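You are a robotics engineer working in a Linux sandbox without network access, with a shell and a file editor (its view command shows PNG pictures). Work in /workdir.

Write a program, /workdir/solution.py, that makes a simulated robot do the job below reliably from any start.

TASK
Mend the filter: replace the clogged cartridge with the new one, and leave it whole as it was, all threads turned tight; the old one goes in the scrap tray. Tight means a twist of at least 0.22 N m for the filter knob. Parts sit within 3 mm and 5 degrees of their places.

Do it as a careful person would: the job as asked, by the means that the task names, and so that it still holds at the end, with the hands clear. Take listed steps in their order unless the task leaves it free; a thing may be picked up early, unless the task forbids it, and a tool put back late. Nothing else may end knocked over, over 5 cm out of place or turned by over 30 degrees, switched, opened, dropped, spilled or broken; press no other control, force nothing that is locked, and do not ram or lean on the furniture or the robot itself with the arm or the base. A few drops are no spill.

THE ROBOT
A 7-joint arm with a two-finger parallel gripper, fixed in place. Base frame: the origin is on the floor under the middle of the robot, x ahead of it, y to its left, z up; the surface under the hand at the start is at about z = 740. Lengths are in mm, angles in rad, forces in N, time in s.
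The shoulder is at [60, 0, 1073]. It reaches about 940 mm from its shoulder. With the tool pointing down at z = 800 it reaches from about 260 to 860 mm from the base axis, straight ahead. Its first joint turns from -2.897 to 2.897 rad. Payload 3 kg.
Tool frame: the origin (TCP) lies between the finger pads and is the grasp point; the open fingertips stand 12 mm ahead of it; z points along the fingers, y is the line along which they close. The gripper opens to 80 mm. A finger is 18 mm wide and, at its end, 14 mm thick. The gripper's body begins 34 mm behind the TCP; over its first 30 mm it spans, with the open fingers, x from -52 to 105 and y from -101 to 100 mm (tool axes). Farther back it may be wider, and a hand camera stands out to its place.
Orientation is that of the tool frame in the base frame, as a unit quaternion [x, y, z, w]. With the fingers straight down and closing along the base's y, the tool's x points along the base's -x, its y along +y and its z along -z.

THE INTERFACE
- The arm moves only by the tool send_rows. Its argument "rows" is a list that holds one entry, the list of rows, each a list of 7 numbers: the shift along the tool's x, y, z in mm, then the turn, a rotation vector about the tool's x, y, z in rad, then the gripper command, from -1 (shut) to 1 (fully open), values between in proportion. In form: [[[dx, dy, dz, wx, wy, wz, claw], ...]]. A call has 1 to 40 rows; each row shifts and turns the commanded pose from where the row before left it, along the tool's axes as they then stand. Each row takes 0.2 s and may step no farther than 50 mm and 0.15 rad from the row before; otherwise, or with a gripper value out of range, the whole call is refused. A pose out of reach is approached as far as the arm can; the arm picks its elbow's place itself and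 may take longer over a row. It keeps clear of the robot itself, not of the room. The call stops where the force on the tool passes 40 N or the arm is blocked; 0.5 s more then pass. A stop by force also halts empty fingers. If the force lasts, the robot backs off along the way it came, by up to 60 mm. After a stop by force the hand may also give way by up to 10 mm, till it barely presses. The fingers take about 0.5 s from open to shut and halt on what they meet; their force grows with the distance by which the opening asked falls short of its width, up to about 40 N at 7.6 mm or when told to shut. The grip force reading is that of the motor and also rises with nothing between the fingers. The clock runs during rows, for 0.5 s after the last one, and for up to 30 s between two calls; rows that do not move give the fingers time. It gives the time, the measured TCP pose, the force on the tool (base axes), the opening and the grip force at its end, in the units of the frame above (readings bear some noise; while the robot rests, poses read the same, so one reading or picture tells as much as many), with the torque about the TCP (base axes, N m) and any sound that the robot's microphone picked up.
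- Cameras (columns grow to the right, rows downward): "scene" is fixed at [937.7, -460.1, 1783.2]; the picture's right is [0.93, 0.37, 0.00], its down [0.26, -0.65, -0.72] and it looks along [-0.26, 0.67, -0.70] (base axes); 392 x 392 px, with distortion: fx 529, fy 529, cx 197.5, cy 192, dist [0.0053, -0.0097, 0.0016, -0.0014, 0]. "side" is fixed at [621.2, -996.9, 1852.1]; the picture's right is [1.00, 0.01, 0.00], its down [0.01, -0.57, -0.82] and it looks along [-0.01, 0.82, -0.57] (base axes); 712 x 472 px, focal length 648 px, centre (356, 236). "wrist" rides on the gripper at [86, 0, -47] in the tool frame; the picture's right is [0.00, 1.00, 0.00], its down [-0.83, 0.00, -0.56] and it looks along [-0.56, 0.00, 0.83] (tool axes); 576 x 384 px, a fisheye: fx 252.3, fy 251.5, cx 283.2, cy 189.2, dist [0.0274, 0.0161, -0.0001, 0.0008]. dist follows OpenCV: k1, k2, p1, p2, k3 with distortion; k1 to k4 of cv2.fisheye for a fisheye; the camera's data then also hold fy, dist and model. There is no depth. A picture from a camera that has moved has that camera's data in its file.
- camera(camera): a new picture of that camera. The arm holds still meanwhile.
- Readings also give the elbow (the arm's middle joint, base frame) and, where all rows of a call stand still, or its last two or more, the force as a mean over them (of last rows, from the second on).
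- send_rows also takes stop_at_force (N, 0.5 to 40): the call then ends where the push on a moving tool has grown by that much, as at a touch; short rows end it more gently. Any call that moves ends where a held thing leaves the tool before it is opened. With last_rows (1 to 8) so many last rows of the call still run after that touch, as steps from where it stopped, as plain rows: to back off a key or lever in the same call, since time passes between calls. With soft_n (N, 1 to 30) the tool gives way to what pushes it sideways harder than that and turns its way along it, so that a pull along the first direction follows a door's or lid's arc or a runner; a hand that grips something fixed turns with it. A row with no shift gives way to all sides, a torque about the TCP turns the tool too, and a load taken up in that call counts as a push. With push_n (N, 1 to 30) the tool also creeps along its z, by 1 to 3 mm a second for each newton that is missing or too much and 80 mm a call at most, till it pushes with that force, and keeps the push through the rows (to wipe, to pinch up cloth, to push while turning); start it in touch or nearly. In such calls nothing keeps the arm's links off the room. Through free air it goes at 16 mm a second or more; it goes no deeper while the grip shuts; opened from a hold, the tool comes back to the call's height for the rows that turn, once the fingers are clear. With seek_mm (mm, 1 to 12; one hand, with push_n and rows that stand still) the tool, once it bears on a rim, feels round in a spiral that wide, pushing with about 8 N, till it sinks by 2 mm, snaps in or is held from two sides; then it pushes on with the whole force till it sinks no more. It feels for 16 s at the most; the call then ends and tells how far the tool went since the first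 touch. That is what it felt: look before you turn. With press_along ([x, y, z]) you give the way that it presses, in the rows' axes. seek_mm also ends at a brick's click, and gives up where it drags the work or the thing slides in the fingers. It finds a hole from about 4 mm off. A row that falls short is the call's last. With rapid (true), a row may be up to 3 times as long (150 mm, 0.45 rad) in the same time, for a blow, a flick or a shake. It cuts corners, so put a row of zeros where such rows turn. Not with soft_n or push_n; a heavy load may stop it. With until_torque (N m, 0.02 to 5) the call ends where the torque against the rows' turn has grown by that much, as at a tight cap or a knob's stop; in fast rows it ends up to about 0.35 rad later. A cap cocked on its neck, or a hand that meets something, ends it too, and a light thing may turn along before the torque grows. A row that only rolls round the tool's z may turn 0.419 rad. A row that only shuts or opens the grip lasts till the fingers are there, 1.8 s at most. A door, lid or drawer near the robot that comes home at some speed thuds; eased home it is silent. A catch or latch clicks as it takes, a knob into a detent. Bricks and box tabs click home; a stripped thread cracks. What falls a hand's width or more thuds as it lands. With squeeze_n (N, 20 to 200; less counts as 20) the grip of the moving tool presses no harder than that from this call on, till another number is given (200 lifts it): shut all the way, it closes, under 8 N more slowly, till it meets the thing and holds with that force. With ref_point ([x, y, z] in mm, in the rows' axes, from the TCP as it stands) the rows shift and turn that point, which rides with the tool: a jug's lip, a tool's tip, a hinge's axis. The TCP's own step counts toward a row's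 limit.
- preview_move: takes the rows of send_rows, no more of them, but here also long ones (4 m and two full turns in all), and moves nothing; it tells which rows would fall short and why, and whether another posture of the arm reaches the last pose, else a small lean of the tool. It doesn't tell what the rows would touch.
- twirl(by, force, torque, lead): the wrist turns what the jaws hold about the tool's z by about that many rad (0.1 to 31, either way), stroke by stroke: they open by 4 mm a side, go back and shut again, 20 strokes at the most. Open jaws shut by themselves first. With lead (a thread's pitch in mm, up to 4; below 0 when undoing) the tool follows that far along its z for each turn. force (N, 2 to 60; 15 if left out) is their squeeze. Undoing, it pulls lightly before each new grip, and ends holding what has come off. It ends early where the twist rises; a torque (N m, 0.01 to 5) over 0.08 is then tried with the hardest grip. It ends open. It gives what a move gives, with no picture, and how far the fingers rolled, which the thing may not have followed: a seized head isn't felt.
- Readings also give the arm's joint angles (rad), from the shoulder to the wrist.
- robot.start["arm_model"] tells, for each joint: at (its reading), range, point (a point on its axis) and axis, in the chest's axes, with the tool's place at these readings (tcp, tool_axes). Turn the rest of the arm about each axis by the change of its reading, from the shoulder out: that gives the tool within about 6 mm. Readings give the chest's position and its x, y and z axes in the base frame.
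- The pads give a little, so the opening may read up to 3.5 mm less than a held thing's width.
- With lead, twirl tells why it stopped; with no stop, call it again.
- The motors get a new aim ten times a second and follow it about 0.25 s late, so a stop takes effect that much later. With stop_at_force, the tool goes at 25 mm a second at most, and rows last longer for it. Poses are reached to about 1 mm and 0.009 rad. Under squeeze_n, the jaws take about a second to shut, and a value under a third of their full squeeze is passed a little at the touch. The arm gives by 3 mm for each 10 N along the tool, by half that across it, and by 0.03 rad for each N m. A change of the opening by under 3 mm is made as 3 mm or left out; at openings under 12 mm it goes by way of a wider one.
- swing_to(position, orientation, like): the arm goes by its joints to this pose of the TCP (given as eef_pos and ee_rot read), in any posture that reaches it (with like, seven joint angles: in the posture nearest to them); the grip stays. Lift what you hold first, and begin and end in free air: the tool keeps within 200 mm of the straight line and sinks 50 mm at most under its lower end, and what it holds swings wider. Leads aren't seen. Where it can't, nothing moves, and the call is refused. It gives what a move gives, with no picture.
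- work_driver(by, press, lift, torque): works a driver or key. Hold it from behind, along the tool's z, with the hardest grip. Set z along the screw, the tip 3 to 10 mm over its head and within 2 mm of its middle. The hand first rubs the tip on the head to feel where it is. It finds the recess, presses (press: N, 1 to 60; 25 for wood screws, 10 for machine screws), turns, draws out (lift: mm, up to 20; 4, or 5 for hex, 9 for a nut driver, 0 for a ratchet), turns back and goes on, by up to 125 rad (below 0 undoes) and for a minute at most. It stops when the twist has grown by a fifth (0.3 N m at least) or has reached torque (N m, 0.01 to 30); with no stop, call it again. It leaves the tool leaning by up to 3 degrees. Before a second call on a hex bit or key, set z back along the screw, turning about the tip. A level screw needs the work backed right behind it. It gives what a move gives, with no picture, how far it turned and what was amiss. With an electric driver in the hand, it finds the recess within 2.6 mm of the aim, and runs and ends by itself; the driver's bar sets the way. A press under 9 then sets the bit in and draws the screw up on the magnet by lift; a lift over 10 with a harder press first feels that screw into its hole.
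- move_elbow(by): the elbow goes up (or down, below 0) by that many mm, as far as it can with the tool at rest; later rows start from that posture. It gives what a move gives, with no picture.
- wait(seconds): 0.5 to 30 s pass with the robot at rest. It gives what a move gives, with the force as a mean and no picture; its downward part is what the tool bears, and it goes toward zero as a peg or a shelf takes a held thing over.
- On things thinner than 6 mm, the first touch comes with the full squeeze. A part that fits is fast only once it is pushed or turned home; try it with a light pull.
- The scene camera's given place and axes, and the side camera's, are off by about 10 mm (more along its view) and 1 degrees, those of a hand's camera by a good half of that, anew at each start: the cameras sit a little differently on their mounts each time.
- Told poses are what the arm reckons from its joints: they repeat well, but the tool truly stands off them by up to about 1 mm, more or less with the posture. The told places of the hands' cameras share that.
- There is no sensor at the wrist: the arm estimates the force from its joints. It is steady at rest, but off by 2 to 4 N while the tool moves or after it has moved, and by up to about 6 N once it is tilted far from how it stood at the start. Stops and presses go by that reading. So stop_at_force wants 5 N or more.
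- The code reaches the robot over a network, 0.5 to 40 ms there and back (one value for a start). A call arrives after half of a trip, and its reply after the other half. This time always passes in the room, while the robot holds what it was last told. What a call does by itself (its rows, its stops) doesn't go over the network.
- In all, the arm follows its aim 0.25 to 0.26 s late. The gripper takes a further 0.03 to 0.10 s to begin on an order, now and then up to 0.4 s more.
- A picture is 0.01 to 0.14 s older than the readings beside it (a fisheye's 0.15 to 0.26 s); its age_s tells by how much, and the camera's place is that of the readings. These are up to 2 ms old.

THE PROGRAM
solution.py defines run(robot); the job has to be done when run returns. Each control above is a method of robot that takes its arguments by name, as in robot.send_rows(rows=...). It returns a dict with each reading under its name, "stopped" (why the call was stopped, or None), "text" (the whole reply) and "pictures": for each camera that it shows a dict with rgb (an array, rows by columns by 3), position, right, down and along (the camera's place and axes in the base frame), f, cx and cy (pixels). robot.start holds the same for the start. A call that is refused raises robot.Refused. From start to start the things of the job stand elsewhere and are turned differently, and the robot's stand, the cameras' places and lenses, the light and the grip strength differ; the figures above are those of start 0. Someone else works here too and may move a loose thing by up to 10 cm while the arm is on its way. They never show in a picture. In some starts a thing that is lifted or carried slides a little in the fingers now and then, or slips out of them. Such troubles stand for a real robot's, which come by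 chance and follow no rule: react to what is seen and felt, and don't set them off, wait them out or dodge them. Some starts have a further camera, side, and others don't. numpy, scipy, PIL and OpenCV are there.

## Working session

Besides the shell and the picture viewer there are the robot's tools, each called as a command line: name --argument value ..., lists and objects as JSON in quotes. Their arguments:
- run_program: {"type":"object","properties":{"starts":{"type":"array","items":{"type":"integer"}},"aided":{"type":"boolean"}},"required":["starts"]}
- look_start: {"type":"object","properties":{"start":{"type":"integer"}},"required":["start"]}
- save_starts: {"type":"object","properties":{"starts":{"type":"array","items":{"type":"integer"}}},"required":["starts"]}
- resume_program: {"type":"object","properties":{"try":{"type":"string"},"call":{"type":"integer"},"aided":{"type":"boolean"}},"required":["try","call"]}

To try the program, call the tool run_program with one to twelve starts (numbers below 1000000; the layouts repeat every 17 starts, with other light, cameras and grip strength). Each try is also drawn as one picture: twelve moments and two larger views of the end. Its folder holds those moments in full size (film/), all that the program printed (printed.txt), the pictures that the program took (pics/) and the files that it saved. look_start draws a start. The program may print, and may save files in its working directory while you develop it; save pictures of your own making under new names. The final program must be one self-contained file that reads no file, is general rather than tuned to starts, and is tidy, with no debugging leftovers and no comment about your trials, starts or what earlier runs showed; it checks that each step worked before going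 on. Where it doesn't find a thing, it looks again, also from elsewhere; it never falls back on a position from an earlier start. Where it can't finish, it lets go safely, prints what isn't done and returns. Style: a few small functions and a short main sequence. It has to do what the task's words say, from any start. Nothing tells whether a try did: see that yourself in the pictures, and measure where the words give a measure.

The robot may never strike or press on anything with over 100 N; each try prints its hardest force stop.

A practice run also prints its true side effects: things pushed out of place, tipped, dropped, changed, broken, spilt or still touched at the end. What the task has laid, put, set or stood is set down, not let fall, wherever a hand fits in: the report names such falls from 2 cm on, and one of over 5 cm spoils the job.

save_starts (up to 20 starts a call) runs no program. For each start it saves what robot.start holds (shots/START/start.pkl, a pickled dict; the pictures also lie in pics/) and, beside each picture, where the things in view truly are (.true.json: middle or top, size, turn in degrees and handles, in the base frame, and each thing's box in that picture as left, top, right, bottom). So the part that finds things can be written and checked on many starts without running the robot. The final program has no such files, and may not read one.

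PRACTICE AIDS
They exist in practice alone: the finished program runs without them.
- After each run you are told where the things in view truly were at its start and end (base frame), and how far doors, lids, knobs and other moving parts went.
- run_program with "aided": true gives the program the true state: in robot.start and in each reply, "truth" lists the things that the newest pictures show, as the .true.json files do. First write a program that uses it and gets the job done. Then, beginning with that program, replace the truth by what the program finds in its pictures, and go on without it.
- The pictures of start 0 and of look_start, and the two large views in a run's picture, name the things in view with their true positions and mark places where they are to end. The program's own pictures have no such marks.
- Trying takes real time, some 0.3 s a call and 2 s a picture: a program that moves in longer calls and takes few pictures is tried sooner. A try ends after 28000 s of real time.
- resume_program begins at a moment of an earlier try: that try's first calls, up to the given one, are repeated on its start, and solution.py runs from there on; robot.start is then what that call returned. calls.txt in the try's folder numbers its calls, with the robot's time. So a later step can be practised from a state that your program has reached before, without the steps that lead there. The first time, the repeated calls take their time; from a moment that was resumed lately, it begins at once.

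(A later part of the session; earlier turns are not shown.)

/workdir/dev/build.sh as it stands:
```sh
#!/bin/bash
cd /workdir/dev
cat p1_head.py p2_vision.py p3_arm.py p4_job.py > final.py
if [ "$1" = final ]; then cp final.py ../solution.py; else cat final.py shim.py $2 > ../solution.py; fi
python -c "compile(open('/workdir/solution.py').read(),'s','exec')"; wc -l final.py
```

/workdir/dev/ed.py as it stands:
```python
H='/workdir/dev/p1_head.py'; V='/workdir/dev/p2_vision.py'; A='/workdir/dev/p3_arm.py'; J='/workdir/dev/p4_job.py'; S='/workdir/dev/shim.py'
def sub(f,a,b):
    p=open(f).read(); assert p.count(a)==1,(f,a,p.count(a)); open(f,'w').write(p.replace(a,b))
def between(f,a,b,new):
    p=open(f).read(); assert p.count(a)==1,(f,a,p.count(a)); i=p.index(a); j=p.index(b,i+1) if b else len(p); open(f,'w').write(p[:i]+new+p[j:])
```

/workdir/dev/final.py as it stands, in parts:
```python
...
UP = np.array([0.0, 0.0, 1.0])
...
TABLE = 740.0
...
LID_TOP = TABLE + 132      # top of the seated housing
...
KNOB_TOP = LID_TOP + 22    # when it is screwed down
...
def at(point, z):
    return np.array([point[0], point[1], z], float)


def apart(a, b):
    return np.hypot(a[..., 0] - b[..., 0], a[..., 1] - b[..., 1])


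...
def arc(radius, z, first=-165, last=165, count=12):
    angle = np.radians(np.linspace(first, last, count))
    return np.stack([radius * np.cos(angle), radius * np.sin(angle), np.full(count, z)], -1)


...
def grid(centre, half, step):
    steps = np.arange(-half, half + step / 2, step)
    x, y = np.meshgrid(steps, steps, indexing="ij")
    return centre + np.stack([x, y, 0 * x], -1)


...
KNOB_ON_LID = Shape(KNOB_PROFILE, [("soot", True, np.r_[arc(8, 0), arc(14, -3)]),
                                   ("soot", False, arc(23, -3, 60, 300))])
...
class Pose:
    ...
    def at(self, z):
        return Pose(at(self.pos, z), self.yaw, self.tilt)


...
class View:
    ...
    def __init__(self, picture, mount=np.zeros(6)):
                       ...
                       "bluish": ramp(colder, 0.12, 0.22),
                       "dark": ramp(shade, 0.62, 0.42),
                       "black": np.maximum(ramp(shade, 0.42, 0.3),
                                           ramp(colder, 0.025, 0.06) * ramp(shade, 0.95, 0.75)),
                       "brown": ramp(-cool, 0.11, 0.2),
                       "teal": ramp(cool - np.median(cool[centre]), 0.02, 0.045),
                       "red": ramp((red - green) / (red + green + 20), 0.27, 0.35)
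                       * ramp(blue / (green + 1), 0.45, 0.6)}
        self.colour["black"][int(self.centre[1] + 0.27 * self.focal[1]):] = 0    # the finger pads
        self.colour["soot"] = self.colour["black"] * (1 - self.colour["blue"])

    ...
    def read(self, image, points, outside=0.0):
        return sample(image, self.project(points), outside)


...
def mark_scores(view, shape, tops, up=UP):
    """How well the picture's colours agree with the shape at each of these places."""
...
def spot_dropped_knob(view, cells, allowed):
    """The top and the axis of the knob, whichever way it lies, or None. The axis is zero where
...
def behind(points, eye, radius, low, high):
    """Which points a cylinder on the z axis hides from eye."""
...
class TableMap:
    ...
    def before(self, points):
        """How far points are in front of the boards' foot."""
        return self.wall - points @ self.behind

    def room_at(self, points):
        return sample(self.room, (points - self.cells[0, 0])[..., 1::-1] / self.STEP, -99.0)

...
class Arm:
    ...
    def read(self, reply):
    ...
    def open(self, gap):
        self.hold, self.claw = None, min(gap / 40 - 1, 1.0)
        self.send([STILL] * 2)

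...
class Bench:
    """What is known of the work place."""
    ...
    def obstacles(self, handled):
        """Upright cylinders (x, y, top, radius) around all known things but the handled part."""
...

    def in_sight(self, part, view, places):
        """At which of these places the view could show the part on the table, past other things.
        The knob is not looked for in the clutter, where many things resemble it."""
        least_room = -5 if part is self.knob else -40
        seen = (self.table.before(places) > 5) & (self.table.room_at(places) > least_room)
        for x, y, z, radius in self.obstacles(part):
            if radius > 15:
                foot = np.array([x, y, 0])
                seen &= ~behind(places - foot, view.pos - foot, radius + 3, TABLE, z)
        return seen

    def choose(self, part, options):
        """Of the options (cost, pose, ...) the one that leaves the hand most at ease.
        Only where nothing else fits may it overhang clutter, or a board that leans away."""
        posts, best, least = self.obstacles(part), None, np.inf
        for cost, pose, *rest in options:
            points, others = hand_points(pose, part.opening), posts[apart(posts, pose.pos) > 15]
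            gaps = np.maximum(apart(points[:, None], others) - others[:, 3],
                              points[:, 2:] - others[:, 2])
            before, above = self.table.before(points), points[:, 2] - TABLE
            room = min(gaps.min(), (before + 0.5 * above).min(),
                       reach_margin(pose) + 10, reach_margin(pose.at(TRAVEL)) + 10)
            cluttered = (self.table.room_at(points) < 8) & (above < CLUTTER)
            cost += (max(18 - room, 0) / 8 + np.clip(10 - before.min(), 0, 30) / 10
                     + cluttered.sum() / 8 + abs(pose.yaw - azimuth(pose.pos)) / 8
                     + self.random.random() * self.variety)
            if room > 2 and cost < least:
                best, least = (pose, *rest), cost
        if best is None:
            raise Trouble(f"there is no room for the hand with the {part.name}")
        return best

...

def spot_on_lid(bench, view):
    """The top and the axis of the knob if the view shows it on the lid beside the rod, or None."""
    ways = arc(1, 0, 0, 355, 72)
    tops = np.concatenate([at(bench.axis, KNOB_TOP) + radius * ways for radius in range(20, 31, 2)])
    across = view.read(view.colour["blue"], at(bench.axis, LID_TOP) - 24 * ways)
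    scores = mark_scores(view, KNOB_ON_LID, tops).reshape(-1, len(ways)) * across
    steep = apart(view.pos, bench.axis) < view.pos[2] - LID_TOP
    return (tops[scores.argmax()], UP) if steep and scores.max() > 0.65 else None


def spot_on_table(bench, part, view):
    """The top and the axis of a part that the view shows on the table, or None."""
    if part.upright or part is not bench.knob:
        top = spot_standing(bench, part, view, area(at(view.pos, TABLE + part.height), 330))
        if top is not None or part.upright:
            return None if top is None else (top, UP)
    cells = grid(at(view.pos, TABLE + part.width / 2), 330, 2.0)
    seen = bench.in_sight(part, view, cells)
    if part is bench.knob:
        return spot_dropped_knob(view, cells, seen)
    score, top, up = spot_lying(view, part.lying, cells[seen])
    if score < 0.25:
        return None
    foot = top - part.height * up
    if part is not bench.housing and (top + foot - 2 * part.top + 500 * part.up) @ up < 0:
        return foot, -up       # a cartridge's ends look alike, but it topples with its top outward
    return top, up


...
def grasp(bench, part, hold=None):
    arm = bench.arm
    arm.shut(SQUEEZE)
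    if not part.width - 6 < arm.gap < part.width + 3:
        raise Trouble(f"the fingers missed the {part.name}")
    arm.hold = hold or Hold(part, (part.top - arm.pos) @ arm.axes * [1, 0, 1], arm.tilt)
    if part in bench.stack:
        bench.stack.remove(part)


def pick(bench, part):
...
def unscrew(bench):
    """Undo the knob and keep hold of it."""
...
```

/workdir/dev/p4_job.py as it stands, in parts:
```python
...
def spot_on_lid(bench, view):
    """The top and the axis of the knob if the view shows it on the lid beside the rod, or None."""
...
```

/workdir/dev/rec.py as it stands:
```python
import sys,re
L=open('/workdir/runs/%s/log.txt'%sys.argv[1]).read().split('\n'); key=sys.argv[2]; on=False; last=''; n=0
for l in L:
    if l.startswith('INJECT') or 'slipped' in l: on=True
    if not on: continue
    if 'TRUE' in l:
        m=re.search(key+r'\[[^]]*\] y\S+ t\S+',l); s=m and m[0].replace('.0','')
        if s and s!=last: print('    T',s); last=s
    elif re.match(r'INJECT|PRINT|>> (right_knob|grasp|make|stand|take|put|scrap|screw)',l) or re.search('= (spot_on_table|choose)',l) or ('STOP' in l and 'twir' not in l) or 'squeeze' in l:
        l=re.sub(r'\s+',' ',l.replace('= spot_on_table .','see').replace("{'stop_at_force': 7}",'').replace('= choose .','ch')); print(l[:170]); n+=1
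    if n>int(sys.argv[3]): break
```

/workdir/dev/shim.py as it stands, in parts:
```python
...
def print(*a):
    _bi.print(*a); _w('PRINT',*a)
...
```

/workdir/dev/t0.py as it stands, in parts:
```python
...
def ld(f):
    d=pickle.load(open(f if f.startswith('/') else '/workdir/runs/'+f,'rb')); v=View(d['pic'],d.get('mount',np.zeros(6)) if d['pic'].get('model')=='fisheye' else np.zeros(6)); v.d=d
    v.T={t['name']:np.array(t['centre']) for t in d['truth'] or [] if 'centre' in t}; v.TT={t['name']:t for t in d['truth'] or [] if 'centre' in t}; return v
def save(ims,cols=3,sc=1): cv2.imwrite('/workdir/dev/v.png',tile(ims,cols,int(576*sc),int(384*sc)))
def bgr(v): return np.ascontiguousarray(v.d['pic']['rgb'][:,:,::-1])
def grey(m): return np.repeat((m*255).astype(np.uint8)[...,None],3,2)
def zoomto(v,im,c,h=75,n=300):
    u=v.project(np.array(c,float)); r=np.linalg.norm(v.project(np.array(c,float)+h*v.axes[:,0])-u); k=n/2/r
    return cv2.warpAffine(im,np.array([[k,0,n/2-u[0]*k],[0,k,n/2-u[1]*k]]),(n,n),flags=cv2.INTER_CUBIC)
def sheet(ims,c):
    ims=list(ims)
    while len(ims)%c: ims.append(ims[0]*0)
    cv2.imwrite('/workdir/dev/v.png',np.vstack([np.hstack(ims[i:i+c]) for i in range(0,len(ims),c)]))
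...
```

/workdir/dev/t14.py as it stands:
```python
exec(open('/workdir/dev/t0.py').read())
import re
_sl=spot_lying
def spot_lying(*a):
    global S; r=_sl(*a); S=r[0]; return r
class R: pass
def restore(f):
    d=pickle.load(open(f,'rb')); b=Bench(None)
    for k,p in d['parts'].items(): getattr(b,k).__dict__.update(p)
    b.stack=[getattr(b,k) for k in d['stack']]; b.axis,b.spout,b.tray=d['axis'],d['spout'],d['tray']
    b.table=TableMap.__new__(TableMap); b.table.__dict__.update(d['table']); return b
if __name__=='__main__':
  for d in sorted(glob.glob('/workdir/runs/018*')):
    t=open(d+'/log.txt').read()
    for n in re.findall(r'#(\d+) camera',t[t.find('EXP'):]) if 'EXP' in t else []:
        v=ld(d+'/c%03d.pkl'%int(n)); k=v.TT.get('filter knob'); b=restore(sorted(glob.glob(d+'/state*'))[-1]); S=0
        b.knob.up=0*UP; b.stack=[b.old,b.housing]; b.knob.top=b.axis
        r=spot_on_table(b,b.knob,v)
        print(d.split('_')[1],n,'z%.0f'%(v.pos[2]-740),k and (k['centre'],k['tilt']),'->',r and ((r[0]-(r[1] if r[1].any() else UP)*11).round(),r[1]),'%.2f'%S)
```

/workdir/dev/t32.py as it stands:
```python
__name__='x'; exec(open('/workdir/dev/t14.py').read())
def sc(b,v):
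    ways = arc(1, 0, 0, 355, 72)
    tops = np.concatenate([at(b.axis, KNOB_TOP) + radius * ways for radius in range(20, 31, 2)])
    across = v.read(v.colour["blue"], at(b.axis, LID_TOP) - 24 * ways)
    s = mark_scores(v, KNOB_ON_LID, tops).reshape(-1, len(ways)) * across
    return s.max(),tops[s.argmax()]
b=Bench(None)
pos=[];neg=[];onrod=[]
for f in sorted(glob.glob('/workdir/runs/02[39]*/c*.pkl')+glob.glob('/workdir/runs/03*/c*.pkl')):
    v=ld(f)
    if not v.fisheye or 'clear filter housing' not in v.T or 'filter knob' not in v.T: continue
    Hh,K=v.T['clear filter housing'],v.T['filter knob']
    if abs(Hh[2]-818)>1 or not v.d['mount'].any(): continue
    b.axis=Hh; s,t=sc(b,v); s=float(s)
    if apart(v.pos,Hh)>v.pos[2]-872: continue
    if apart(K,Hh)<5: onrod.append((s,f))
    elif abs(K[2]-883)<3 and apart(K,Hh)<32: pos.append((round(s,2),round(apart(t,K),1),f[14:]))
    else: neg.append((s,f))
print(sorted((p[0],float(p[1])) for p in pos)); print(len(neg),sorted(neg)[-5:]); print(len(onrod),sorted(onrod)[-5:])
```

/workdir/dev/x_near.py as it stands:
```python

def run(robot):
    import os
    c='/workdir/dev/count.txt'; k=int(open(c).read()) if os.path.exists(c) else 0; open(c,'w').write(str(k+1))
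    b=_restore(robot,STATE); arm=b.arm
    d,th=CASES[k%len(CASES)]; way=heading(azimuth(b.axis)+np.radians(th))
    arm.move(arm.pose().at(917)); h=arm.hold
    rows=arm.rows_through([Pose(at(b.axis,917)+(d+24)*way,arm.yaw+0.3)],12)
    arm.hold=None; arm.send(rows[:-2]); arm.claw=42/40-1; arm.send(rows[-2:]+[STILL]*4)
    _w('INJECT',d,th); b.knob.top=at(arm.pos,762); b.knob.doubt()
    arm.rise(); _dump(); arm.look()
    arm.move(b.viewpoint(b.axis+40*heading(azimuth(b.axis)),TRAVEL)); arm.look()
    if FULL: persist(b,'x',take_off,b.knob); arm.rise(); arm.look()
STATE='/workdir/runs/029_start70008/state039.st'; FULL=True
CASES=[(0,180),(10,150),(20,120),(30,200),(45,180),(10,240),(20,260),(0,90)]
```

resume_program --try "029_start70008" --call 39 --aided true

```text
start 70008: the program ran to its end; ended at 769 s after 269 calls; force stops 0; side effects: none; picture: runs/043_start70008/film.png
truly, at the start (base frame, mm): cartridge middle [648.0, -582.0, 789.0], turned 177.0 degrees; clear filter housing middle [610.0, -435.0, 818.0], turned -90.0 degrees; filter knob middle [610.0, -435.0, 883.0], turned -90.0 degrees; clogged cartridge middle [610.0, -435.0, 813.0], turned -90.0 degrees; scrap tray top [508.0, -151.0, 744.0], turned -74.0 degrees
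truly, at the end (base frame, mm): cartridge middle [718.0, -538.0, 761.0], turned 107.0 degrees; clear filter housing middle [611.0, -435.0, 818.0], turned -90.0 degrees; filter knob middle [573.0, -447.0, 783.0], turned -75.0 degrees; clogged cartridge middle [610.0, -435.0, 813.0], turned -90.0 degrees; scrap tray top [508.0, -151.0, 744.0], turned -74.0 degrees; filter base middle [612.0, -444.0, 813.0], turned -90.0 degrees; torch canister middle [600.0, -730.0, 775.0], turned -90.0 degrees; scrap tray middle [508.0, -151.0, 752.0], turned -74.0 degrees
Trying to x: the knob does not stay in view
Trying to x: the knob does not stay in view
Trying to x: the new cartridge slipped out of the fingers
Trying to x: there is no room for the hand with the new cartridge
Trying to x: the knob is not to be seen
Trying to x: the knob is not to be seen
Trying to x: the knob is not to be seen
Trying to x: the knob is not to be seen
Trying to x: the arm fell short of a pose (out of reach)
Trying to x: the arm fell short of a pose (out of reach)
```

resume_program --try "029_start70008" --call 39 --aided true

```text
start 70008: the program ran to its end; ended at 259 s after 11 calls; force stops 0; side effects: none; picture: runs/044_start70008/film.png
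truly, at the start (base frame, mm): cartridge middle [648.0, -582.0, 789.0], turned 177.0 degrees; clear filter housing middle [610.0, -435.0, 818.0], turned -90.0 degrees; filter knob middle [610.0, -435.0, 883.0], turned -90.0 degrees; clogged cartridge middle [610.0, -435.0, 813.0], turned -90.0 degrees; scrap tray top [508.0, -151.0, 744.0], turned -74.0 degrees
truly, at the end (base frame, mm): cartridge middle [648.0, -582.0, 789.0], turned 177.0 degrees; clear filter housing middle [610.0, -435.0, 818.0], turned -90.0 degrees; filter knob middle [593.0, -450.0, 883.0], turned -46.0 degrees; clogged cartridge middle [610.0, -435.0, 813.0], turned -90.0 degrees; scrap tray top [508.0, -151.0, 744.0], turned -74.0 degrees; filter base middle [612.0, -444.0, 813.0], turned -90.0 degrees; torch canister middle [600.0, -730.0, 775.0], turned -90.0 degrees; filter leaflet middle [894.0, -515.0, 873.0], turned -90.0 degrees; scrap tray middle [508.0, -151.0, 752.0], turned -74.0 degrees; torch basket middle [595.0, -820.0, 775.0], turned -90.0 degrees
```

resume_program --try "029_start70008" --call 39 --aided true

```text
start 70008: the program ran to its end; ended at 299 s after 29 calls; force stops 0; side effects: none; picture: runs/045_start70008/film.png
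truly, at the start (base frame, mm): cartridge middle [648.0, -582.0, 789.0], turned 177.0 degrees; clear filter housing middle [610.0, -435.0, 818.0], turned -90.0 degrees; filter knob middle [610.0, -435.0, 883.0], turned -90.0 degrees; clogged cartridge middle [610.0, -435.0, 813.0], turned -90.0 degrees; scrap tray top [508.0, -151.0, 744.0], turned -74.0 degrees
truly, at the end (base frame, mm): cartridge middle [648.0, -582.0, 789.0], turned 177.0 degrees; clear filter housing middle [610.0, -435.0, 818.0], turned -90.0 degrees; filter knob middle [634.0, -337.0, 751.0], turned 21.0 degrees; clogged cartridge middle [610.0, -435.0, 813.0], turned -90.0 degrees; scrap tray top [508.0, -151.0, 744.0], turned -74.0 degrees; filter base middle [612.0, -444.0, 813.0], turned -90.0 degrees; scrap tray middle [508.0, -151.0, 752.0], turned -74.0 degrees; syrup caddy leaflet middle [896.0, -175.0, 873.0], turned 90.0 degrees; filter leaflet middle [894.0, -515.0, 873.0], turned -90.0 degrees
Trying to x: the knob slipped out of the fingers
```

```bash
cd /workdir/dev && python rec.py 043_start70008 K 70; echo; python rec.py 045_start70008 K 30;echo; python rec.py 039_start70008 K 50; cat > t31.py <<'E'
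__name__='x'; exec(open('/workdir/dev/t14.py').read())
fs=sorted(glob.glob('/workdir/runs/043*/c*.pkl'))
ims=[]
for f in fs[:2]+fs[3:4]:
    v=ld(f); K=np.array([573,-447,783.]); ims+=[bgr(v),cv2.resize(np.hstack([zoomto(v,bgr(v),K,70),zoomto(v,grey(v.colour['soot']),K,70)]),(576,288))]
save(ims,2,1.1)
E
python t31.py
```

```text
INJECT 10 240
    T K[573, -447, 783] y-75 t90
>> take_off . knob
 see knob . -> None 
 see knob . -> ([ 628.04 -560.7 762. ],[0. 0. 0.]) 
 see knob . -> None 
 see knob . -> None 
 see knob . -> ([ 628.37 -563.77 762. ],[0. 0. 0.]) 
 see knob . -> None 
 see knob . -> None 
 see knob . -> ([ 627.84 -563.95 762. ],[0. 0. 0.]) 
 see knob . -> None 
 see knob . -> None 
 see knob . -> ([ 627.68 -564.06 762. ],[0. 0. 0.]) 
 see knob . -> None 
 see knob . -> None 
 see knob . -> ([ 626.69 -565.52 762. ],[0. 0. 0.]) 
PRINT Trying to x: the knob does not stay in view
>> take_off . knob
 see knob . -> None 
 see knob . -> ([ 628.07 -563.68 762. ],[0. 0. 0.]) 
 see knob . -> None 
 see knob . -> None 
 see knob . -> ([ 628.32 -563.98 762. ],[0. 0. 0.]) 
 see knob . -> None 
 see knob . -> None 
 see knob . -> ([ 626.88 -565.16 762. ],[0. 0. 0.]) 
 see knob . -> None 
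 see knob . -> None 
 see knob . -> ([ 627.08 -564.64 762. ],[0. 0. 0.]) 
 see knob . -> None 
 see knob . -> None 
 see knob . -> None 
 see knob . -> None 
 see knob . -> None 
 see knob . -> None 
 see knob . -> None 
 see knob . -> None 
 see knob . -> None 
 see knob . -> ([ 619.64 -588.51 762. ],[0. 0. 0.]) 
PRINT Trying to x: the knob does not stay in view
>> make_room . knob
 see new cartridge . -> ([ 648.42 -583.26 838. ],[0. 0. 1.]) 
 ch new cartridge . -> (Pose([ 648.4 -583.3 832. ] yaw-az 170 tilt -15),Hold(new cartridge [ 1.6 0. -5.8] tilt -15 turn 0)) 
 see new cartridge . -> ([ 648.03 -582.27 838. ],[0. 0. 1.]) 
>> grasp . new cartridge
 #107 send 2r [0. 0. 0.] c-1.00 {'squeeze_n': 30} t435.4 [648.1, -582.5, 831.9] F [1.8, -2.8, 2.1] Tz 0.13 gap 43.9 
 ch new cartridge . -> (Pose([ 490.6 -560.4 831.9] yaw-az 170 tilt -15)) 
 #108 send 34r [-93.5 122.6 -41.4] c-1.00 t437.4 [637.3, -580.9, 887.9] F [1.6, 0.4, 0.5] Tz 0.09 gap 0.0 STOP stopped in row 7: the held thing left the tool 
PRINT Trying to x: the new cartridge slipped out of the fingers
>> make_room . knob
 see new cartridge . -> ([ 763.79 -523.69 762. ],[0.95 0.3 0. ]) 
 see new cartridge . -> ([ 764.52 -524.94 762. ],[0.96 0.29 0. ]) 
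PRINT Trying to x: there is no room for the hand with the new cartridge
>> make_room . knob
>> take_off . knob
 see knob . -> None 
 see knob . -> None 
 see knob . -> None 
 see knob . -> None 
 see knob . -> None 
 see knob . -> None 
 see knob . -> None 
 see knob . -> None 
 see knob . -> None 
 see knob . -> None 
 see knob . -> None 
PRINT Trying to x: the knob is not to be seen
>> make_room . knob
>> take_off . knob
 see knob . -> None 
 see knob . -> None 

INJECT 0 90
    T K[631, -329, 751] y1 t180
>> take_off . knob
 see knob . -> ([ 631.02 -330.31 740. ],[-0. -0. -1.]) 
 see knob . -> ([ 631.2 -329.85 740. ],[-0. -0. -1.]) 
 ch knob . -> (Pose([ 631.2 -327.2 755.5] yaw-az -60 tilt 30),Hold(knob [ 5.5 0. 14.7] tilt -150 turn 100)) 
>> grasp . knob Hold(knob [ 5.5 0. 14.7] tilt -150 turn 100)
 #23 send 2r [0. 0. 0.] c-1.00 {'squeeze_n': 30} t289.9 [631.3, -326.7, 755.5] F [0.0, -0.4, 1.7] Tz 0.15 gap 37.2 
 ch knob . -> (Pose([ 456.4 -355.6 762.8] yaw-az -80 tilt -50)) 
 #24 send 40r [-186.1 -159.2 -49.1] c-1.00 t292.3 [630.9, -326.6, 852.1] F [1.6, -0.5, 0.6] Tz -0.15 gap 0.0 STOP stopped in row 9: the held thing left the tool 
PRINT Trying to x: the knob slipped out of the fingers
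>> take_off . knob
    T K[634, -337, 751] y21 t180

INJECT 10 150
    T K[785, -185, 751] y-2 t178
>> take_off . knob
 see knob . -> ([ 635.54 -558.96 762. ],[0. 0. 0.]) 
 see knob . -> None 
 see knob . -> None 
 see knob . -> ([ 628.48 -562.23 762. ],[0. 0. 0.]) 
 see knob . -> None 
 see knob . -> None 
 see knob . -> ([ 768.57 -191.97 762. ],[0. 0. 0.]) 
 see knob . -> ([ 784.52 -186.34 740. ],[-0. -0. -1.]) 
 see knob . -> None 
 see knob . -> ([ 784.73 -186.11 740. ],[-0. -0. -1.]) 
PRINT Trying to x: the knob does not stay in view
>> take_off . knob
 see knob . -> ([ 784.59 -185.66 740. ],[-0. -0. -1.]) 
 see knob . -> None 
 see knob . -> ([ 784.45 -185.76 740. ],[-0. -0. -1.]) 
 see knob . -> ([ 784.53 -186.34 740. ],[-0. -0. -1.]) 
 ch knob . -> (Pose([ 781.4 -186.1 755.5] yaw-az 10 tilt 30),Hold(knob [ 5. -0. 15.] tilt -150 turn 100)) 
>> grasp . knob Hold(knob [ 5. -0. 15.] tilt -150 turn 100)
 #60 send 2r [0. 0. 0.] c-1.00 {'squeeze_n': 30} t345.6 [781.4, -186.0, 756.4] F [-1.1, -1.0, 1.3] Tz 0.17 gap 35.9 
 ch knob . -> (Pose([ 456.5 -355.5 763.4] yaw-az -80 tilt -50)) 
    T K[458, -353, 784] y-111 t102
>> stand . [ 458.53 -352.17 740. ]
 #66 send 14r [-31. -0.6 26.1] c-1.00 t368.4 [456.3, -355.4, 765.7] F [0.4, -1.8, 0.8] Tz 0.25 gap 35.9 STOP stopped in row 10: touch 
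 #67 send 6r [-13.2 0.2 11.2] c-1.00 t369.4 [456.3, -355.4, 765.6] F [-0.4, -0.5, 0.7] Tz 0.12 gap 35.7 STOP stopped in row 2: touch 
    T K[451, -353, 758] y-28 t90
 see knob . -> ([ 456.57 -342.78 758.5 ],[0.47 0.88 0. ]) 
 ch knob . -> (Pose([ 453.7 -348.1 758.5] yaw-az 103 tilt -45),Hold(knob [-4.2 0. -4.2] tilt 45 turn -10)) 
>> grasp . knob Hold(knob [-4.2 0. -4.2] tilt 45 turn -10)
 #82 send 2r [0. 0. 0.] c-1.00 {'squeeze_n': 30} t408.4 [454.6, -348.6, 757.8] F [-1.4, -1.4, 1.1] Tz 0.21 gap 37.2 
 ch knob . -> (Pose([ 459. -351.4 758.9] yaw-az 100 tilt 35)) 
    T K[458, -352, 770] y40 t10
>> stand . [ 458.53 -352.17 740. ]
 #86 send 11r [18.3 -0.4 25.8] c-1.00 t418.4 [458.6, -351.6, 757.9] F [-0.3, -2.5, -0.4] Tz 0.21 gap 37.2 STOP stopped in row 8: touch 
    T K[456, -353, 751] y40 t0
 see knob . -> ([ 456.7 -353.68 762. ],[0. 0. 0.]) 
>> right_knob . knob
 ch knob . -> (Pose([ 456.7 -353.7 756. ] yaw-az 0 tilt 0),Hold(knob [-0. -0. -6.] tilt 0 turn 0)) 
 #94 send 2r [0. 0. 0.] c-1.00 {'squeeze_n': 30} t435.7 [489.2, -377.5, 930.1] F [1.0, 0.0, -1.0] Tz 0.11 gap 0.0 
 #99 send 25r [-0.2 0.2 49.9] c-1.00 t453.5 [457.1, -354.0, 774.9] F [0.3, -0.2, 0.3] Tz 0.15 gap 0.0 STOP stopped in row 22: touch 
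 #100 send 6r [ 0.5 -0.1 10.9] c-1.00 t454.6 [457.2, -354.0, 774.8] F [0.6, -0.8, 0.3] Tz 0.12 gap 0.0 STOP stopped in row 3: touch 
    T K[457, -354, 751] y41 t0
```

View /workdir/dev/v.png

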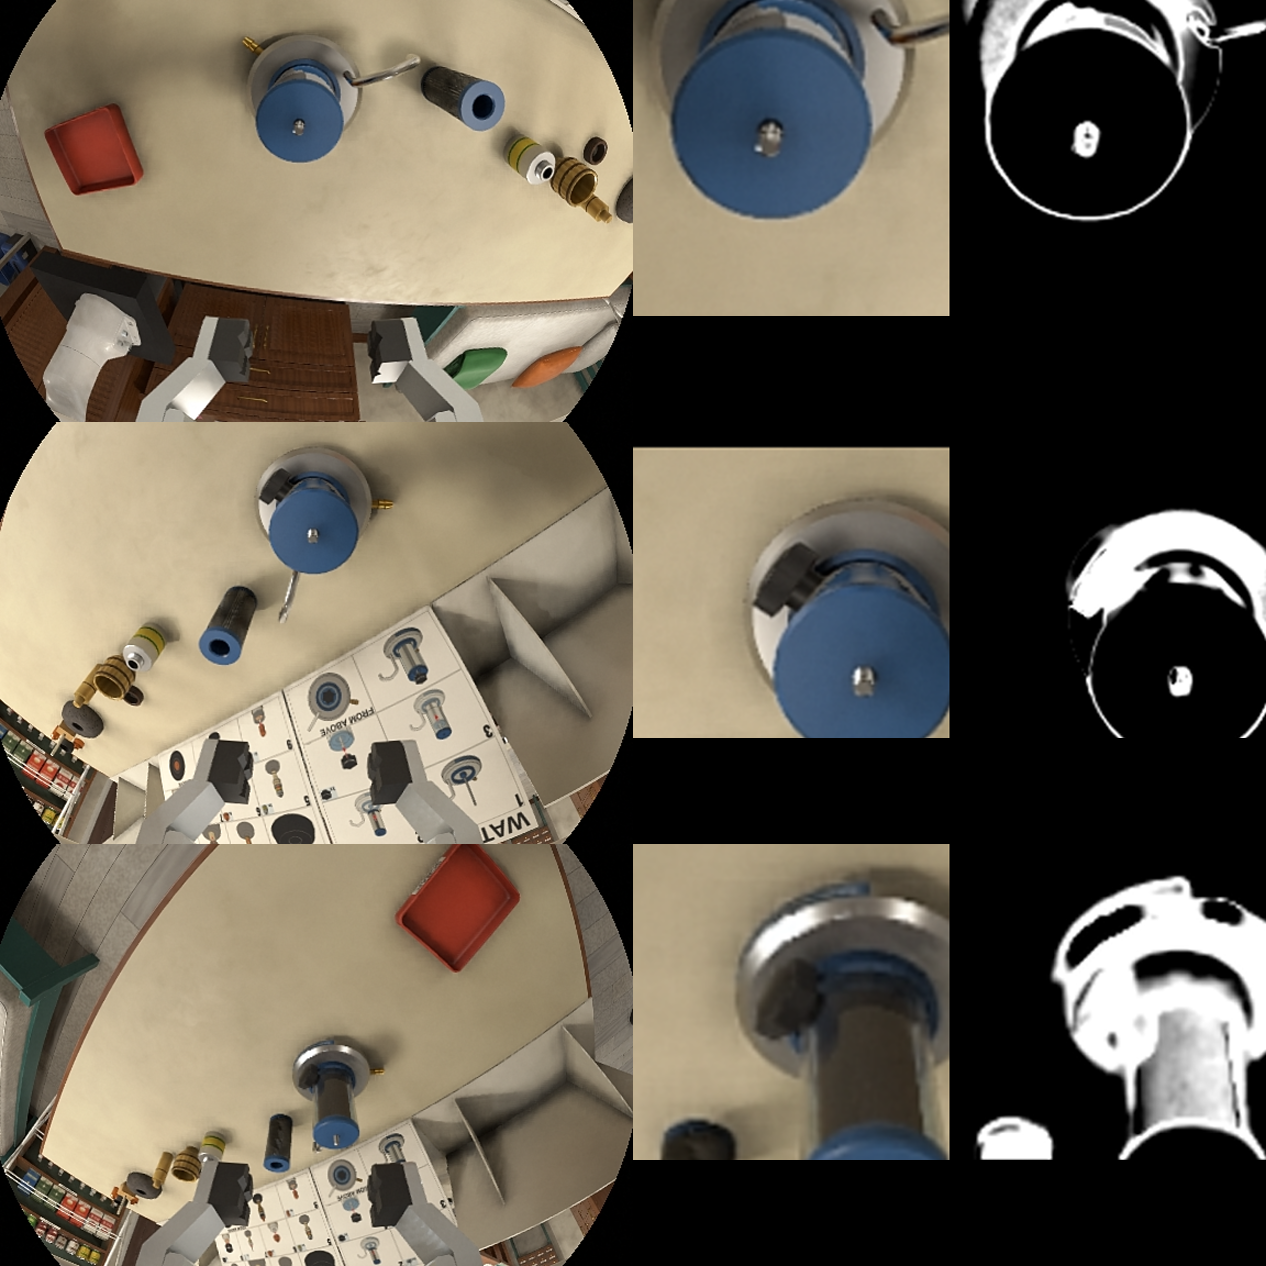

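```bash
cd /workdir/dev && tail -12 ../runs/045_start70008/log.txt | cut -c1-220; cat > t31.py <<'E'
__name__='x'; exec(open('/workdir/dev/t14.py').read())
fs=sorted(glob.glob('/workdir/runs/045*/c*.pkl'))
b=restore(sorted(glob.glob('/workdir/runs/045*/*.st'))[-1])
ims=[]
for f in fs[-2:-1]:
    v=ld(f); K=at(b.axis,880); print(f,spot_on_lid(b,v),b.axis,v.pos); ims+=[bgr(v),cv2.resize(np.hstack([zoomto(v,bgr(v),K,70),zoomto(v,grey(v.colour['soot']),K,70)]),(576,288))]
save(ims,2,1.1)
E
python t31.py
```

```text
  #24 send 40r [-186.1 -159.2  -49.1] c-1.00  t292.3 [630.9, -326.6, 852.1] F [1.6, -0.5, 0.6] Tz -0.15 gap 0.0 STOP stopped in row 9: the held thing left the tool 
PRINT Trying to x: the knob slipped out of the fingers
>> free_hand .
  #25 send 2r [0. 0. 0.] c-0.45  t293.4 [630.7, -326.7, 852.1] F [0.3, -1.7, 0.6] Tz -0.05 gap 22.1  
  #26 send 9r [ -77.3    0.2 -135.4] c-0.45  t295.7 [631.0, -325.9, 1008.8] F [-0.1, 0.3, 1.2] Tz -0.14 gap 22.1  
>> take_off . knob
  #27 send 15r [-2.4 -1.4  1.7] c-0.45  t299.2 [630.5, -329.9, 1007.3] F [-0.4, -1.0, 0.2] Tz 0.05 gap 22.1  
  #28 camera wrist
     TRUE N[648.0, -582.0, 789.0] y177.0 t0 H[610.0, -435.0, 818.0] y-90.0 t0 K[634.0, -337.0, 751.0] y21.0 t180 O[610.0, -435.0, 813.0] y-90.0 t0 T[508.0, -151.0, 752.0] y-74.0 t0
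   = spot_tray . [ 511.09 -148.15  765.  ] 220 -> None 
  #29 camera wrist
     TRUE N[648.0, -582.0, 789.0] y177.0 t0 H[610.0, -435.0, 818.0] y-90.0 t0 K[634.0, -337.0, 751.0] y21.0 t180 O[610.0, -435.0, 813.0] y-90.0 t0 T[508.0, -151.0, 752.0] y-74.0 t0
/workdir/runs/045_start70008/c028.pkl (array([ 613.1, -466.2,  894. ]), array([0., 0., 1.])) [ 610.5 -436.3  872. ] [ 556.2 -286.9 1046.1]
```

View /workdir/dev/v.png

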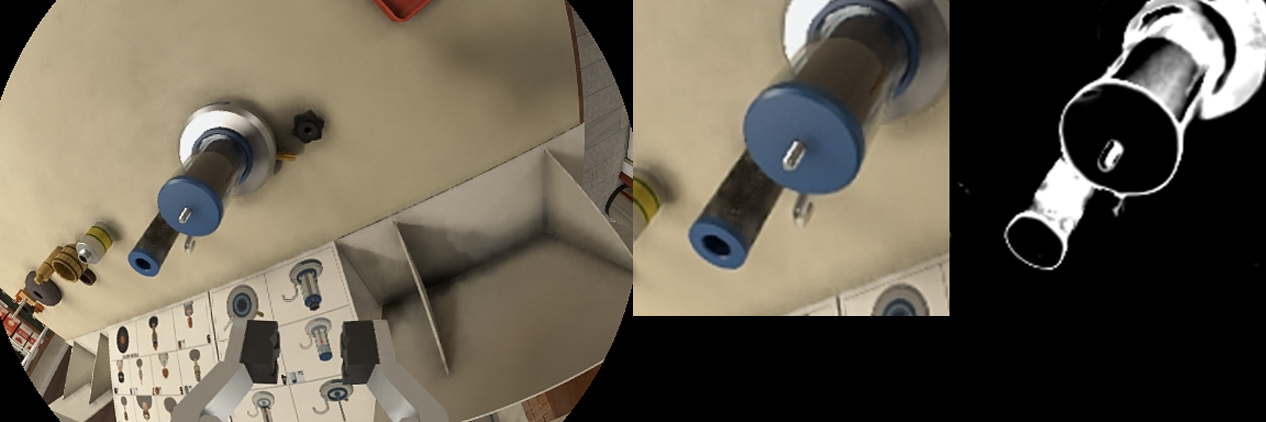

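```bash
cd /workdir/dev && python - <<'E'
exec(open('ed.py').read())
between(J,'def spot_on_lid(','def spot_on_table(','''def spot_on_lid(bench, view):
    """The top and the axis of the knob if the view shows it on the lid beside the rod, or None."""
    ways, lid = arc(1, 0, 0, 355, 72), at(bench.axis, LID_TOP)
    tops = np.concatenate([at(lid, KNOB_TOP) + radius * ways for radius in range(20, 31, 2)])
    scores = (mark_scores(view, KNOB_ON_LID, tops).reshape(-1, len(ways))
              * view.read(view.colour["soot"], lid + 22 * ways)
              * view.read(view.colour["blue"], lid - 24 * ways))
    steep = apart(view.pos, lid) < view.pos[2] - LID_TOP
    return (tops[scores.argmax()], UP) if steep and scores.max() > 0.6 else None


''')
sub(J,'''    if part in bench.stack:
        if part is bench.knob:
            unscrew(bench)
''','''    if part.top[2] - part.height > TABLE + 10:
        if part is bench.knob and part in bench.stack:
            unscrew(bench)
''')
between(A,'    def in_sight(','    def choose(','''    def in_sight(self, part, view, places):
        """At which of these places the view could show the part on the table, past other things.
        The knob is looked for only against the bare table, since many things resemble it."""
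        least_room = -5 if part is self.knob else -40
        seen = (self.table.before(places) > 5) & (self.table.room_at(places) > least_room)
        if part is self.knob:
            rays = places - view.pos
            places = view.pos + rays * (TABLE - view.pos[2]) / rays[..., 2:]
        for x, y, z, radius in self.obstacles(part):
            if radius > 15:
                foot = np.array([x, y, 0])
                seen &= ~behind(places - foot, view.pos - foot, radius + 3, TABLE, z)
        return seen

''')
between('t32.py','def sc(','b=Bench','''def sc(b,view):
    ways, lid = arc(1, 0, 0, 355, 72), at(b.axis, LID_TOP)
    tops = np.concatenate([at(lid, KNOB_TOP) + radius * ways for radius in range(20, 31, 2)])
    s = (mark_scores(view, KNOB_ON_LID, tops).reshape(-1, len(ways))
              * view.read(view.colour["soot"], lid + 22 * ways)
              * view.read(view.colour["blue"], lid - 24 * ways))
    return s.max(),tops[s.argmax()]
''')
sub('t32.py',"glob.glob('/workdir/runs/03*/c*.pkl')","glob.glob('/workdir/runs/0[34]*/c*.pkl')")
E
cp final.py bak/final_045.py; ./build.sh dev x_near.py; python t32.py
cat > t33.py <<'E'
# compare the dropped-knob finder, old against new, on all pictures with the knob on the table
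__name__='x'; exec(open('/workdir/dev/t14.py').read())
old={}; exec(open('/workdir/dev/bak/final_045.py').read(),old)
from collections import Counter
C=Counter()
for d in sorted(glob.glob('/workdir/runs/029*')+glob.glob('/workdir/runs/0[34]*')):
    sts=sorted(glob.glob(d+'/state*'))
    for f in sorted(glob.glob(d+'/c*.pkl')):
        n=int(f[-7:-4]); st=[s for s in sts if int(s[-6:-3])<n]
        if not st: continue
        v=ld(f)
        if not v.fisheye or v.pos[2]<950 or v.d['gap']<50 and v.d['gap']>30 and '029' in d and '70007' not in d: continue
        try: b=restore(st[-1])
        except Exception: continue
        if b.tray is None or 'filter knob' not in v.T: continue
        K=v.T['filter knob']
        for nm,p in (('cartridge',b.new),('clear filter housing',b.housing),('clogged cartridge',b.old)):
            if p not in b.stack and nm in v.T and v.TT[nm]['tilt']==0: p.top=v.T[nm]+UP*p.height/2
        b.knob.up=0*UP; b.knob.top=K
        cells=grid(at(v.pos, TABLE + 18.5), 330, 2.0); res=[]
        for fn in (old['Bench'].in_sight,Bench.in_sight):
            r=spot_dropped_knob(v,cells,fn(b,b.knob,v,cells))
            res.append('none' if r is None else 'ok' if apart(r[0],K)<25 and K[2]<770 else 'FALSE')
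        C[(bool(K[2]<770),*res)]+=1
        if res[1]=='FALSE': print(f,K,r[0])
print(C)
E
python t33.py
```

```text
1378 final.py
[(0.0, 37.6), (0.0, 37.6), (0.0, 37.6), (0.0, 37.6), (0.0, 37.6), (0.0, 37.6), (0.0, 37.6), (0.0, 37.6), (0.71, 3.5), (0.72, 3.5), (0.72, 3.5), (0.73, 3.5), (0.74, 4.2), (0.74, 4.2), (0.77, 3.1), (0.79, 2.2), (0.79, 3.1), (0.81, 2.2), (0.81, 3.1), (0.82, 1.6), (0.83, 3.1), (0.84, 6.2), (0.85, 2.7), (0.86, 6.2), (0.88, 0.4), (0.89, 1.6), (0.89, 1.8), (0.89, 2.2), (0.89, 3.0), (0.91, 0.4), (0.91, 4.5), (0.92, 0.4), (0.92, 4.5), (0.92, 4.5), (0.93, 4.5), (0.94, 3.1), (0.94, 3.1), (0.94, 3.1), (0.95, 3.0), (0.95, 3.0), (0.95, 3.1), (0.95, 4.5), (0.95, 4.5), (0.95, 4.5), (0.96, 2.7), (0.96, 2.7), (0.96, 3.0), (0.96, 3.0), (0.96, 3.1), (0.96, 4.5), (0.96, 4.5), (0.96, 4.5), (0.96, 4.5), (0.97, 2.2), (0.97, 3.1), (0.97, 3.1), (0.97, 3.1), (0.97, 4.2), (0.97, 4.2), (0.97, 4.5), (0.97, 4.5), (0.97, 4.5), (0.98, 2.2), (0.98, 2.2), (0.98, 2.2), (0.98, 2.3), (0.98, 2.3), (0.98, 3.0), (0.98, 3.0), (0.98, 3.0), (0.98, 3.0), (0.99, 1.5), (0.99, 2.3), (0.99, 2.3), (1.0, 0.9), (1.0, 0.9), (1.0, 1.5), (1.0, 3.0)]
189 [(0.03904963600883882, '/workdir/runs/042_start70008/c005.pkl'), (0.04195524901565224, '/workdir/runs/043_start70008/c157.pkl'), (0.04744011309857012, '/workdir/runs/043_start70008/c133.pkl'), (0.0476170893179647, '/workdir/runs/038_start70008/c048.pkl'), (0.05001003180517238, '/workdir/runs/043_start70008/c093.pkl')]
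162 [(0.4358902831150573, '/workdir/runs/029_start70004/c151.pkl'), (0.451428085565567, '/workdir/runs/029_start70008/c153.pkl'), (0.4523468422646566, '/workdir/runs/029_start70003/c202.pkl'), (0.454372746655622, '/workdir/runs/029_start70008/c149.pkl'), (0.4669719934463501, '/workdir/runs/029_start70010/c209.pkl')]
/workdir/runs/029_start70001/c068.pkl [388. 307. 751.] [615.4  25.4 762. ]
/workdir/runs/029_start70001/c070.pkl [388. 307. 751.] [614.1  24.6 762. ]
/workdir/runs/029_start70001/c184.pkl [388. 307. 751.] [619.7  26.9 762. ]
/workdir/runs/029_start70001/c224.pkl [527. 407. 889.] [615.7  24.8 762. ]
/workdir/runs/029_start70001/c228.pkl [527. 407. 889.] [634.  499.5 762. ]
/workdir/runs/029_start70002/c162.pkl [739. 265. 889.] [875.5 315.7 762. ]
/workdir/runs/029_start70002/c188.pkl [739. 266. 883.] [567.6 -20.6 762. ]
/workdir/runs/029_start70003/c110.pkl [485. 470. 751.] [696.1 648.6 762. ]
/workdir/runs/029_start70003/c115.pkl [485. 470. 751.] [347.8 704.7 762. ]
/workdir/runs/029_start70003/c137.pkl [485. 470. 751.] [143.6 671.  762. ]
/workdir/runs/029_start70003/c243.pkl [385. 609. 883.] [407.4 373.4 762. ]
/workdir/runs/029_start70004/c089.pkl [635. 129. 751.] [578.9 425.2 762. ]
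/workdir/runs/029_start70005/c104.pkl [592. 177. 751.] [569.4 423.4 762. ]
/workdir/runs/029_start70005/c122.pkl [592. 177. 751.] [400.7 267.3 762. ]
/workdir/runs/029_start70005/c139.pkl [592. 177. 751.] [569.5 422.  762. ]
/workdir/runs/029_start70007/c029.pkl [385. 548. 883.] [ 27.6 571.4 762. ]
/workdir/runs/029_start70007/c098.pkl [372. 528. 883.] [666.2 118.6 762. ]
/workdir/runs/029_start70007/c134.pkl [372. 528. 883.] [663.6 118.8 762. ]
/workdir/runs/029_start70007/c136.pkl [372. 528. 883.] [587.4 365.  758.5]
/workdir/runs/029_start70007/c155.pkl [372. 528. 883.] [660.6 118.9 762. ]
/workdir/runs/029_start70007/c159.pkl [372. 528. 883.] [670.2 315.1 762. ]
/workdir/runs/029_start70007/c184.pkl [372. 528. 883.] [666.7 118.7 762. ]
/workdir/runs/029_start70007/c188.pkl [372. 528. 883.] [669.2 315.7 762. ]
/workdir/runs/029_start70007/c214.pkl [372. 528. 883.] [495.2 521.3 762. ]
/workdir/runs/029_start70009/c111.pkl [694.   7. 751.] [394.6 411.9 762. ]
/workdir/runs/029_start70009/c153.pkl [694.   7. 751.] [679.8  59.1 762. ]
/workdir/runs/029_start70009/c155.pkl [694.   7. 751.] [657.9 326.  762. ]
/workdir/runs/029_start70009/c198.pkl [694.   7. 751.] [517.2 319.5 762. ]
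/workdir/runs/029_start70010/c098.pkl [668. 133. 751.] [970.2 -44.2 762. ]
/workdir/runs/029_start70010/c209.pkl [705. 299. 889.] [437.  577.1 762. ]
/workdir/runs/029_start70010/c221.pkl [704. 299. 883.] [477.3 524.8 762. ]
/workdir/runs/043_start70008/c170.pkl [ 573. -447.  783.] [635.7 -79.8 762. ]
/workdir/runs/043_start70008/c177.pkl [ 573. -447.  783.] [ 412.6 -384.3  762. ]
/workdir/runs/043_start70008/c269.pkl [ 573. -447.  783.] [618.3 -79.8 762. ]
Counter({(False, 'none', 'none'): 275, (True, 'none', 'none'): 137, (True, 'ok', 'ok'): 107, (False, 'FALSE', 'none'): 21, (False, 'FALSE', 'FALSE'): 19, (True, 'FALSE', 'FALSE'): 15, (True, 'FALSE', 'none'): 13, (True, 'FALSE', 'ok'): 1})
```

```bash
cd /workdir/dev && grep -n -E 'camera|spot_on_table' ../runs/039_start70008/log.txt | cut -c1-120 | sed -n '14,34p'; cat > t31.py <<'E'
__name__='x'; exec(open('/workdir/dev/t14.py').read())
ims=[]
for f,K in (('029_start70001/c068',(615,25)),('029_start70002/c188',(567,-20)),('029_start70003/c110',(696,648)),('029_start70003/c115',(347,704)),('029_start70003/c137',(143,671)),('029_start70003/c243',(407,373)),('029_start70004/c089',(578,425)),('029_start70005/c104',(569,423)),('029_start70005/c122',(400,267)),('029_start70007/c098',(666,118)),('029_start70007/c136',(587,365)),('029_start70007/c159',(670,315)),('029_start70009/c111',(394,411)),('029_start70010/c098',(970,-44)),('043_start70008/c170',(635,-79)),('043_start70008/c177',(412,-384)),('029_start70010/c209',(437,577)),('029_start70002/c162',(875,315))):
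    v=ld(f+'.pkl'); K=at(K,758); ims+=[zoomto(v,bgr(v),K,90,240)]
sheet(ims,6)
E
python t31.py
```

```text
53:   = spot_on_table . knob . -> None 
56:  #26 camera wrist
60:   = spot_on_table . knob . -> ([ 768.57 -191.97  762.  ],[0. 0. 0.]) 
65:  #30 camera wrist
68:   = spot_on_table . knob . -> ([ 784.52 -186.34  740.  ],[-0. -0. -1.]) 
73:  #35 camera wrist
76:   = spot_on_table . knob . -> None 
79:  #38 camera wrist
82:   = spot_on_table . knob . -> ([ 784.73 -186.11  740.  ],[-0. -0. -1.]) 
88:  #40 camera wrist
91:   = spot_on_table . knob . -> ([ 784.59 -185.66  740.  ],[-0. -0. -1.]) 
97:  #44 camera wrist
100:   = spot_on_table . knob . -> None 
103:  #47 camera wrist
106:   = spot_on_table . knob . -> ([ 784.45 -185.76  740.  ],[-0. -0. -1.]) 
111:  #51 camera wrist
114:   = spot_on_table . knob . -> ([ 784.53 -186.34  740.  ],[-0. -0. -1.]) 
133:  #64 camera wrist
147:  #74 camera wrist
151:   = spot_on_table . knob . -> ([ 456.57 -342.78  758.5 ],[0.47 0.88 0.  ]) 
167:  #84 camera wrist
```

View /workdir/dev/v.png

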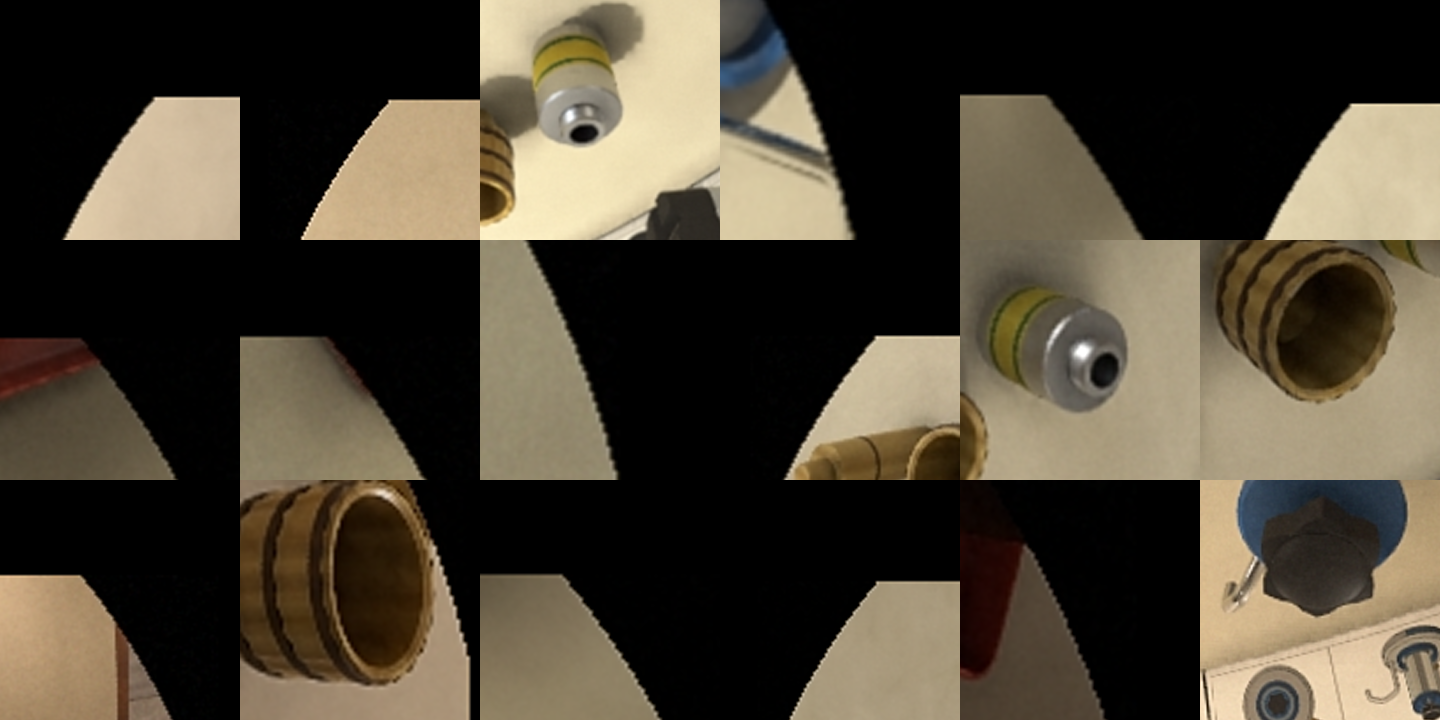

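```bash
cd /workdir/dev && python - <<'E'
exec(open('ed.py').read())
sub(V,'''        self.colour["black"][int(self.centre[1] + 0.27 * self.focal[1]):] = 0    # the finger pads
''','''        u, v = np.moveaxis((np.indices(value.shape)[::-1].T - self.centre) / self.focal, -1, 0)
        self.colour["black"] *= (np.hypot(u, v).T < 1.08) & (v.T < 0.27)    # lens rim, finger pads
''')
sub(V,'''        u, v = np.moveaxis((np.indices(value.shape)[::-1].T - self.centre) / self.focal, -1, 0)
        self.colour["black"] *= (np.hypot(u, v).T < 1.08) & (v.T < 0.27)    # lens rim, finger pads
''','''        v, u = np.indices(value.shape)
        u, v = (u - self.centre[0]) / self.focal[0], (v - self.centre[1]) / self.focal[1]
        self.colour["black"] *= (np.hypot(u, v) < 1.08) & (v < 0.27)    # not lens rim or pads
''')
E
./build.sh dev x_near.py; cat > t31.py <<'E'
__name__='x'; exec(open('/workdir/dev/t14.py').read())
ims=[]
b=restore(sorted(glob.glob('/workdir/runs/039*/*.st'))[0])
for n in (30,35,44,51):
    v=ld('039_start70008/c%03d.pkl'%n); K=v.T['filter knob']
    cells=grid(at(v.pos, TABLE + 18.5), 330, 2.0); al=b.in_sight(b.knob,v,cells)
    black = al & (v.read(v.colour["black"] - v.colour["red"], cells) > 0.7)
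    labels, count = ndimage.label(ndimage.binary_opening(black, iterations=3))
    print(n,v.pos,[(len(B),B.mean(0),round(apart(B,B.mean(0)).max(),1)) for B in [cells[labels==l] for l in range(1,count+1)]])
    ims+=[bgr(v),grey(v.colour['black'])]
save(ims,4,0.66)
E
python t31.py; python t33.py | tail -14
```

```text
1380 final.py
30 [ 591.6 -179.4  968.2] [(266, array([ 778.5, -185.3,  758.5]), np.float64(21.0))]
35 [ 590.8 -170.9  969.6] [(264, array([ 779. , -184.9,  758.5]), np.float64(22.3))]
44 [ 590.2 -169.9  968.8] [(272, array([ 778.7, -185.4,  758.5]), np.float64(22.5))]
51 [ 590.  -170.3  968.7] [(262, array([ 778.5, -184.8,  758.5]), np.float64(20.7))]
/workdir/runs/029_start70001/c228.pkl [527. 407. 889.] [634.  499.5 762. ]
/workdir/runs/029_start70002/c162.pkl [739. 265. 889.] [875.5 315.7 762. ]
/workdir/runs/029_start70007/c136.pkl [372. 528. 883.] [587.4 365.  758.5]
/workdir/runs/029_start70007/c159.pkl [372. 528. 883.] [670.2 315.1 762. ]
/workdir/runs/029_start70007/c188.pkl [372. 528. 883.] [669.2 315.7 762. ]
Counter({(False, 'none', 'none'): 286, (True, 'none', 'none'): 149, (True, 'ok', 'ok'): 108, (False, 'FALSE', 'none'): 24, (True, 'FALSE', 'none'): 15, (False, 'FALSE', 'FALSE'): 5, (True, 'FALSE', 'ok'): 1})
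```

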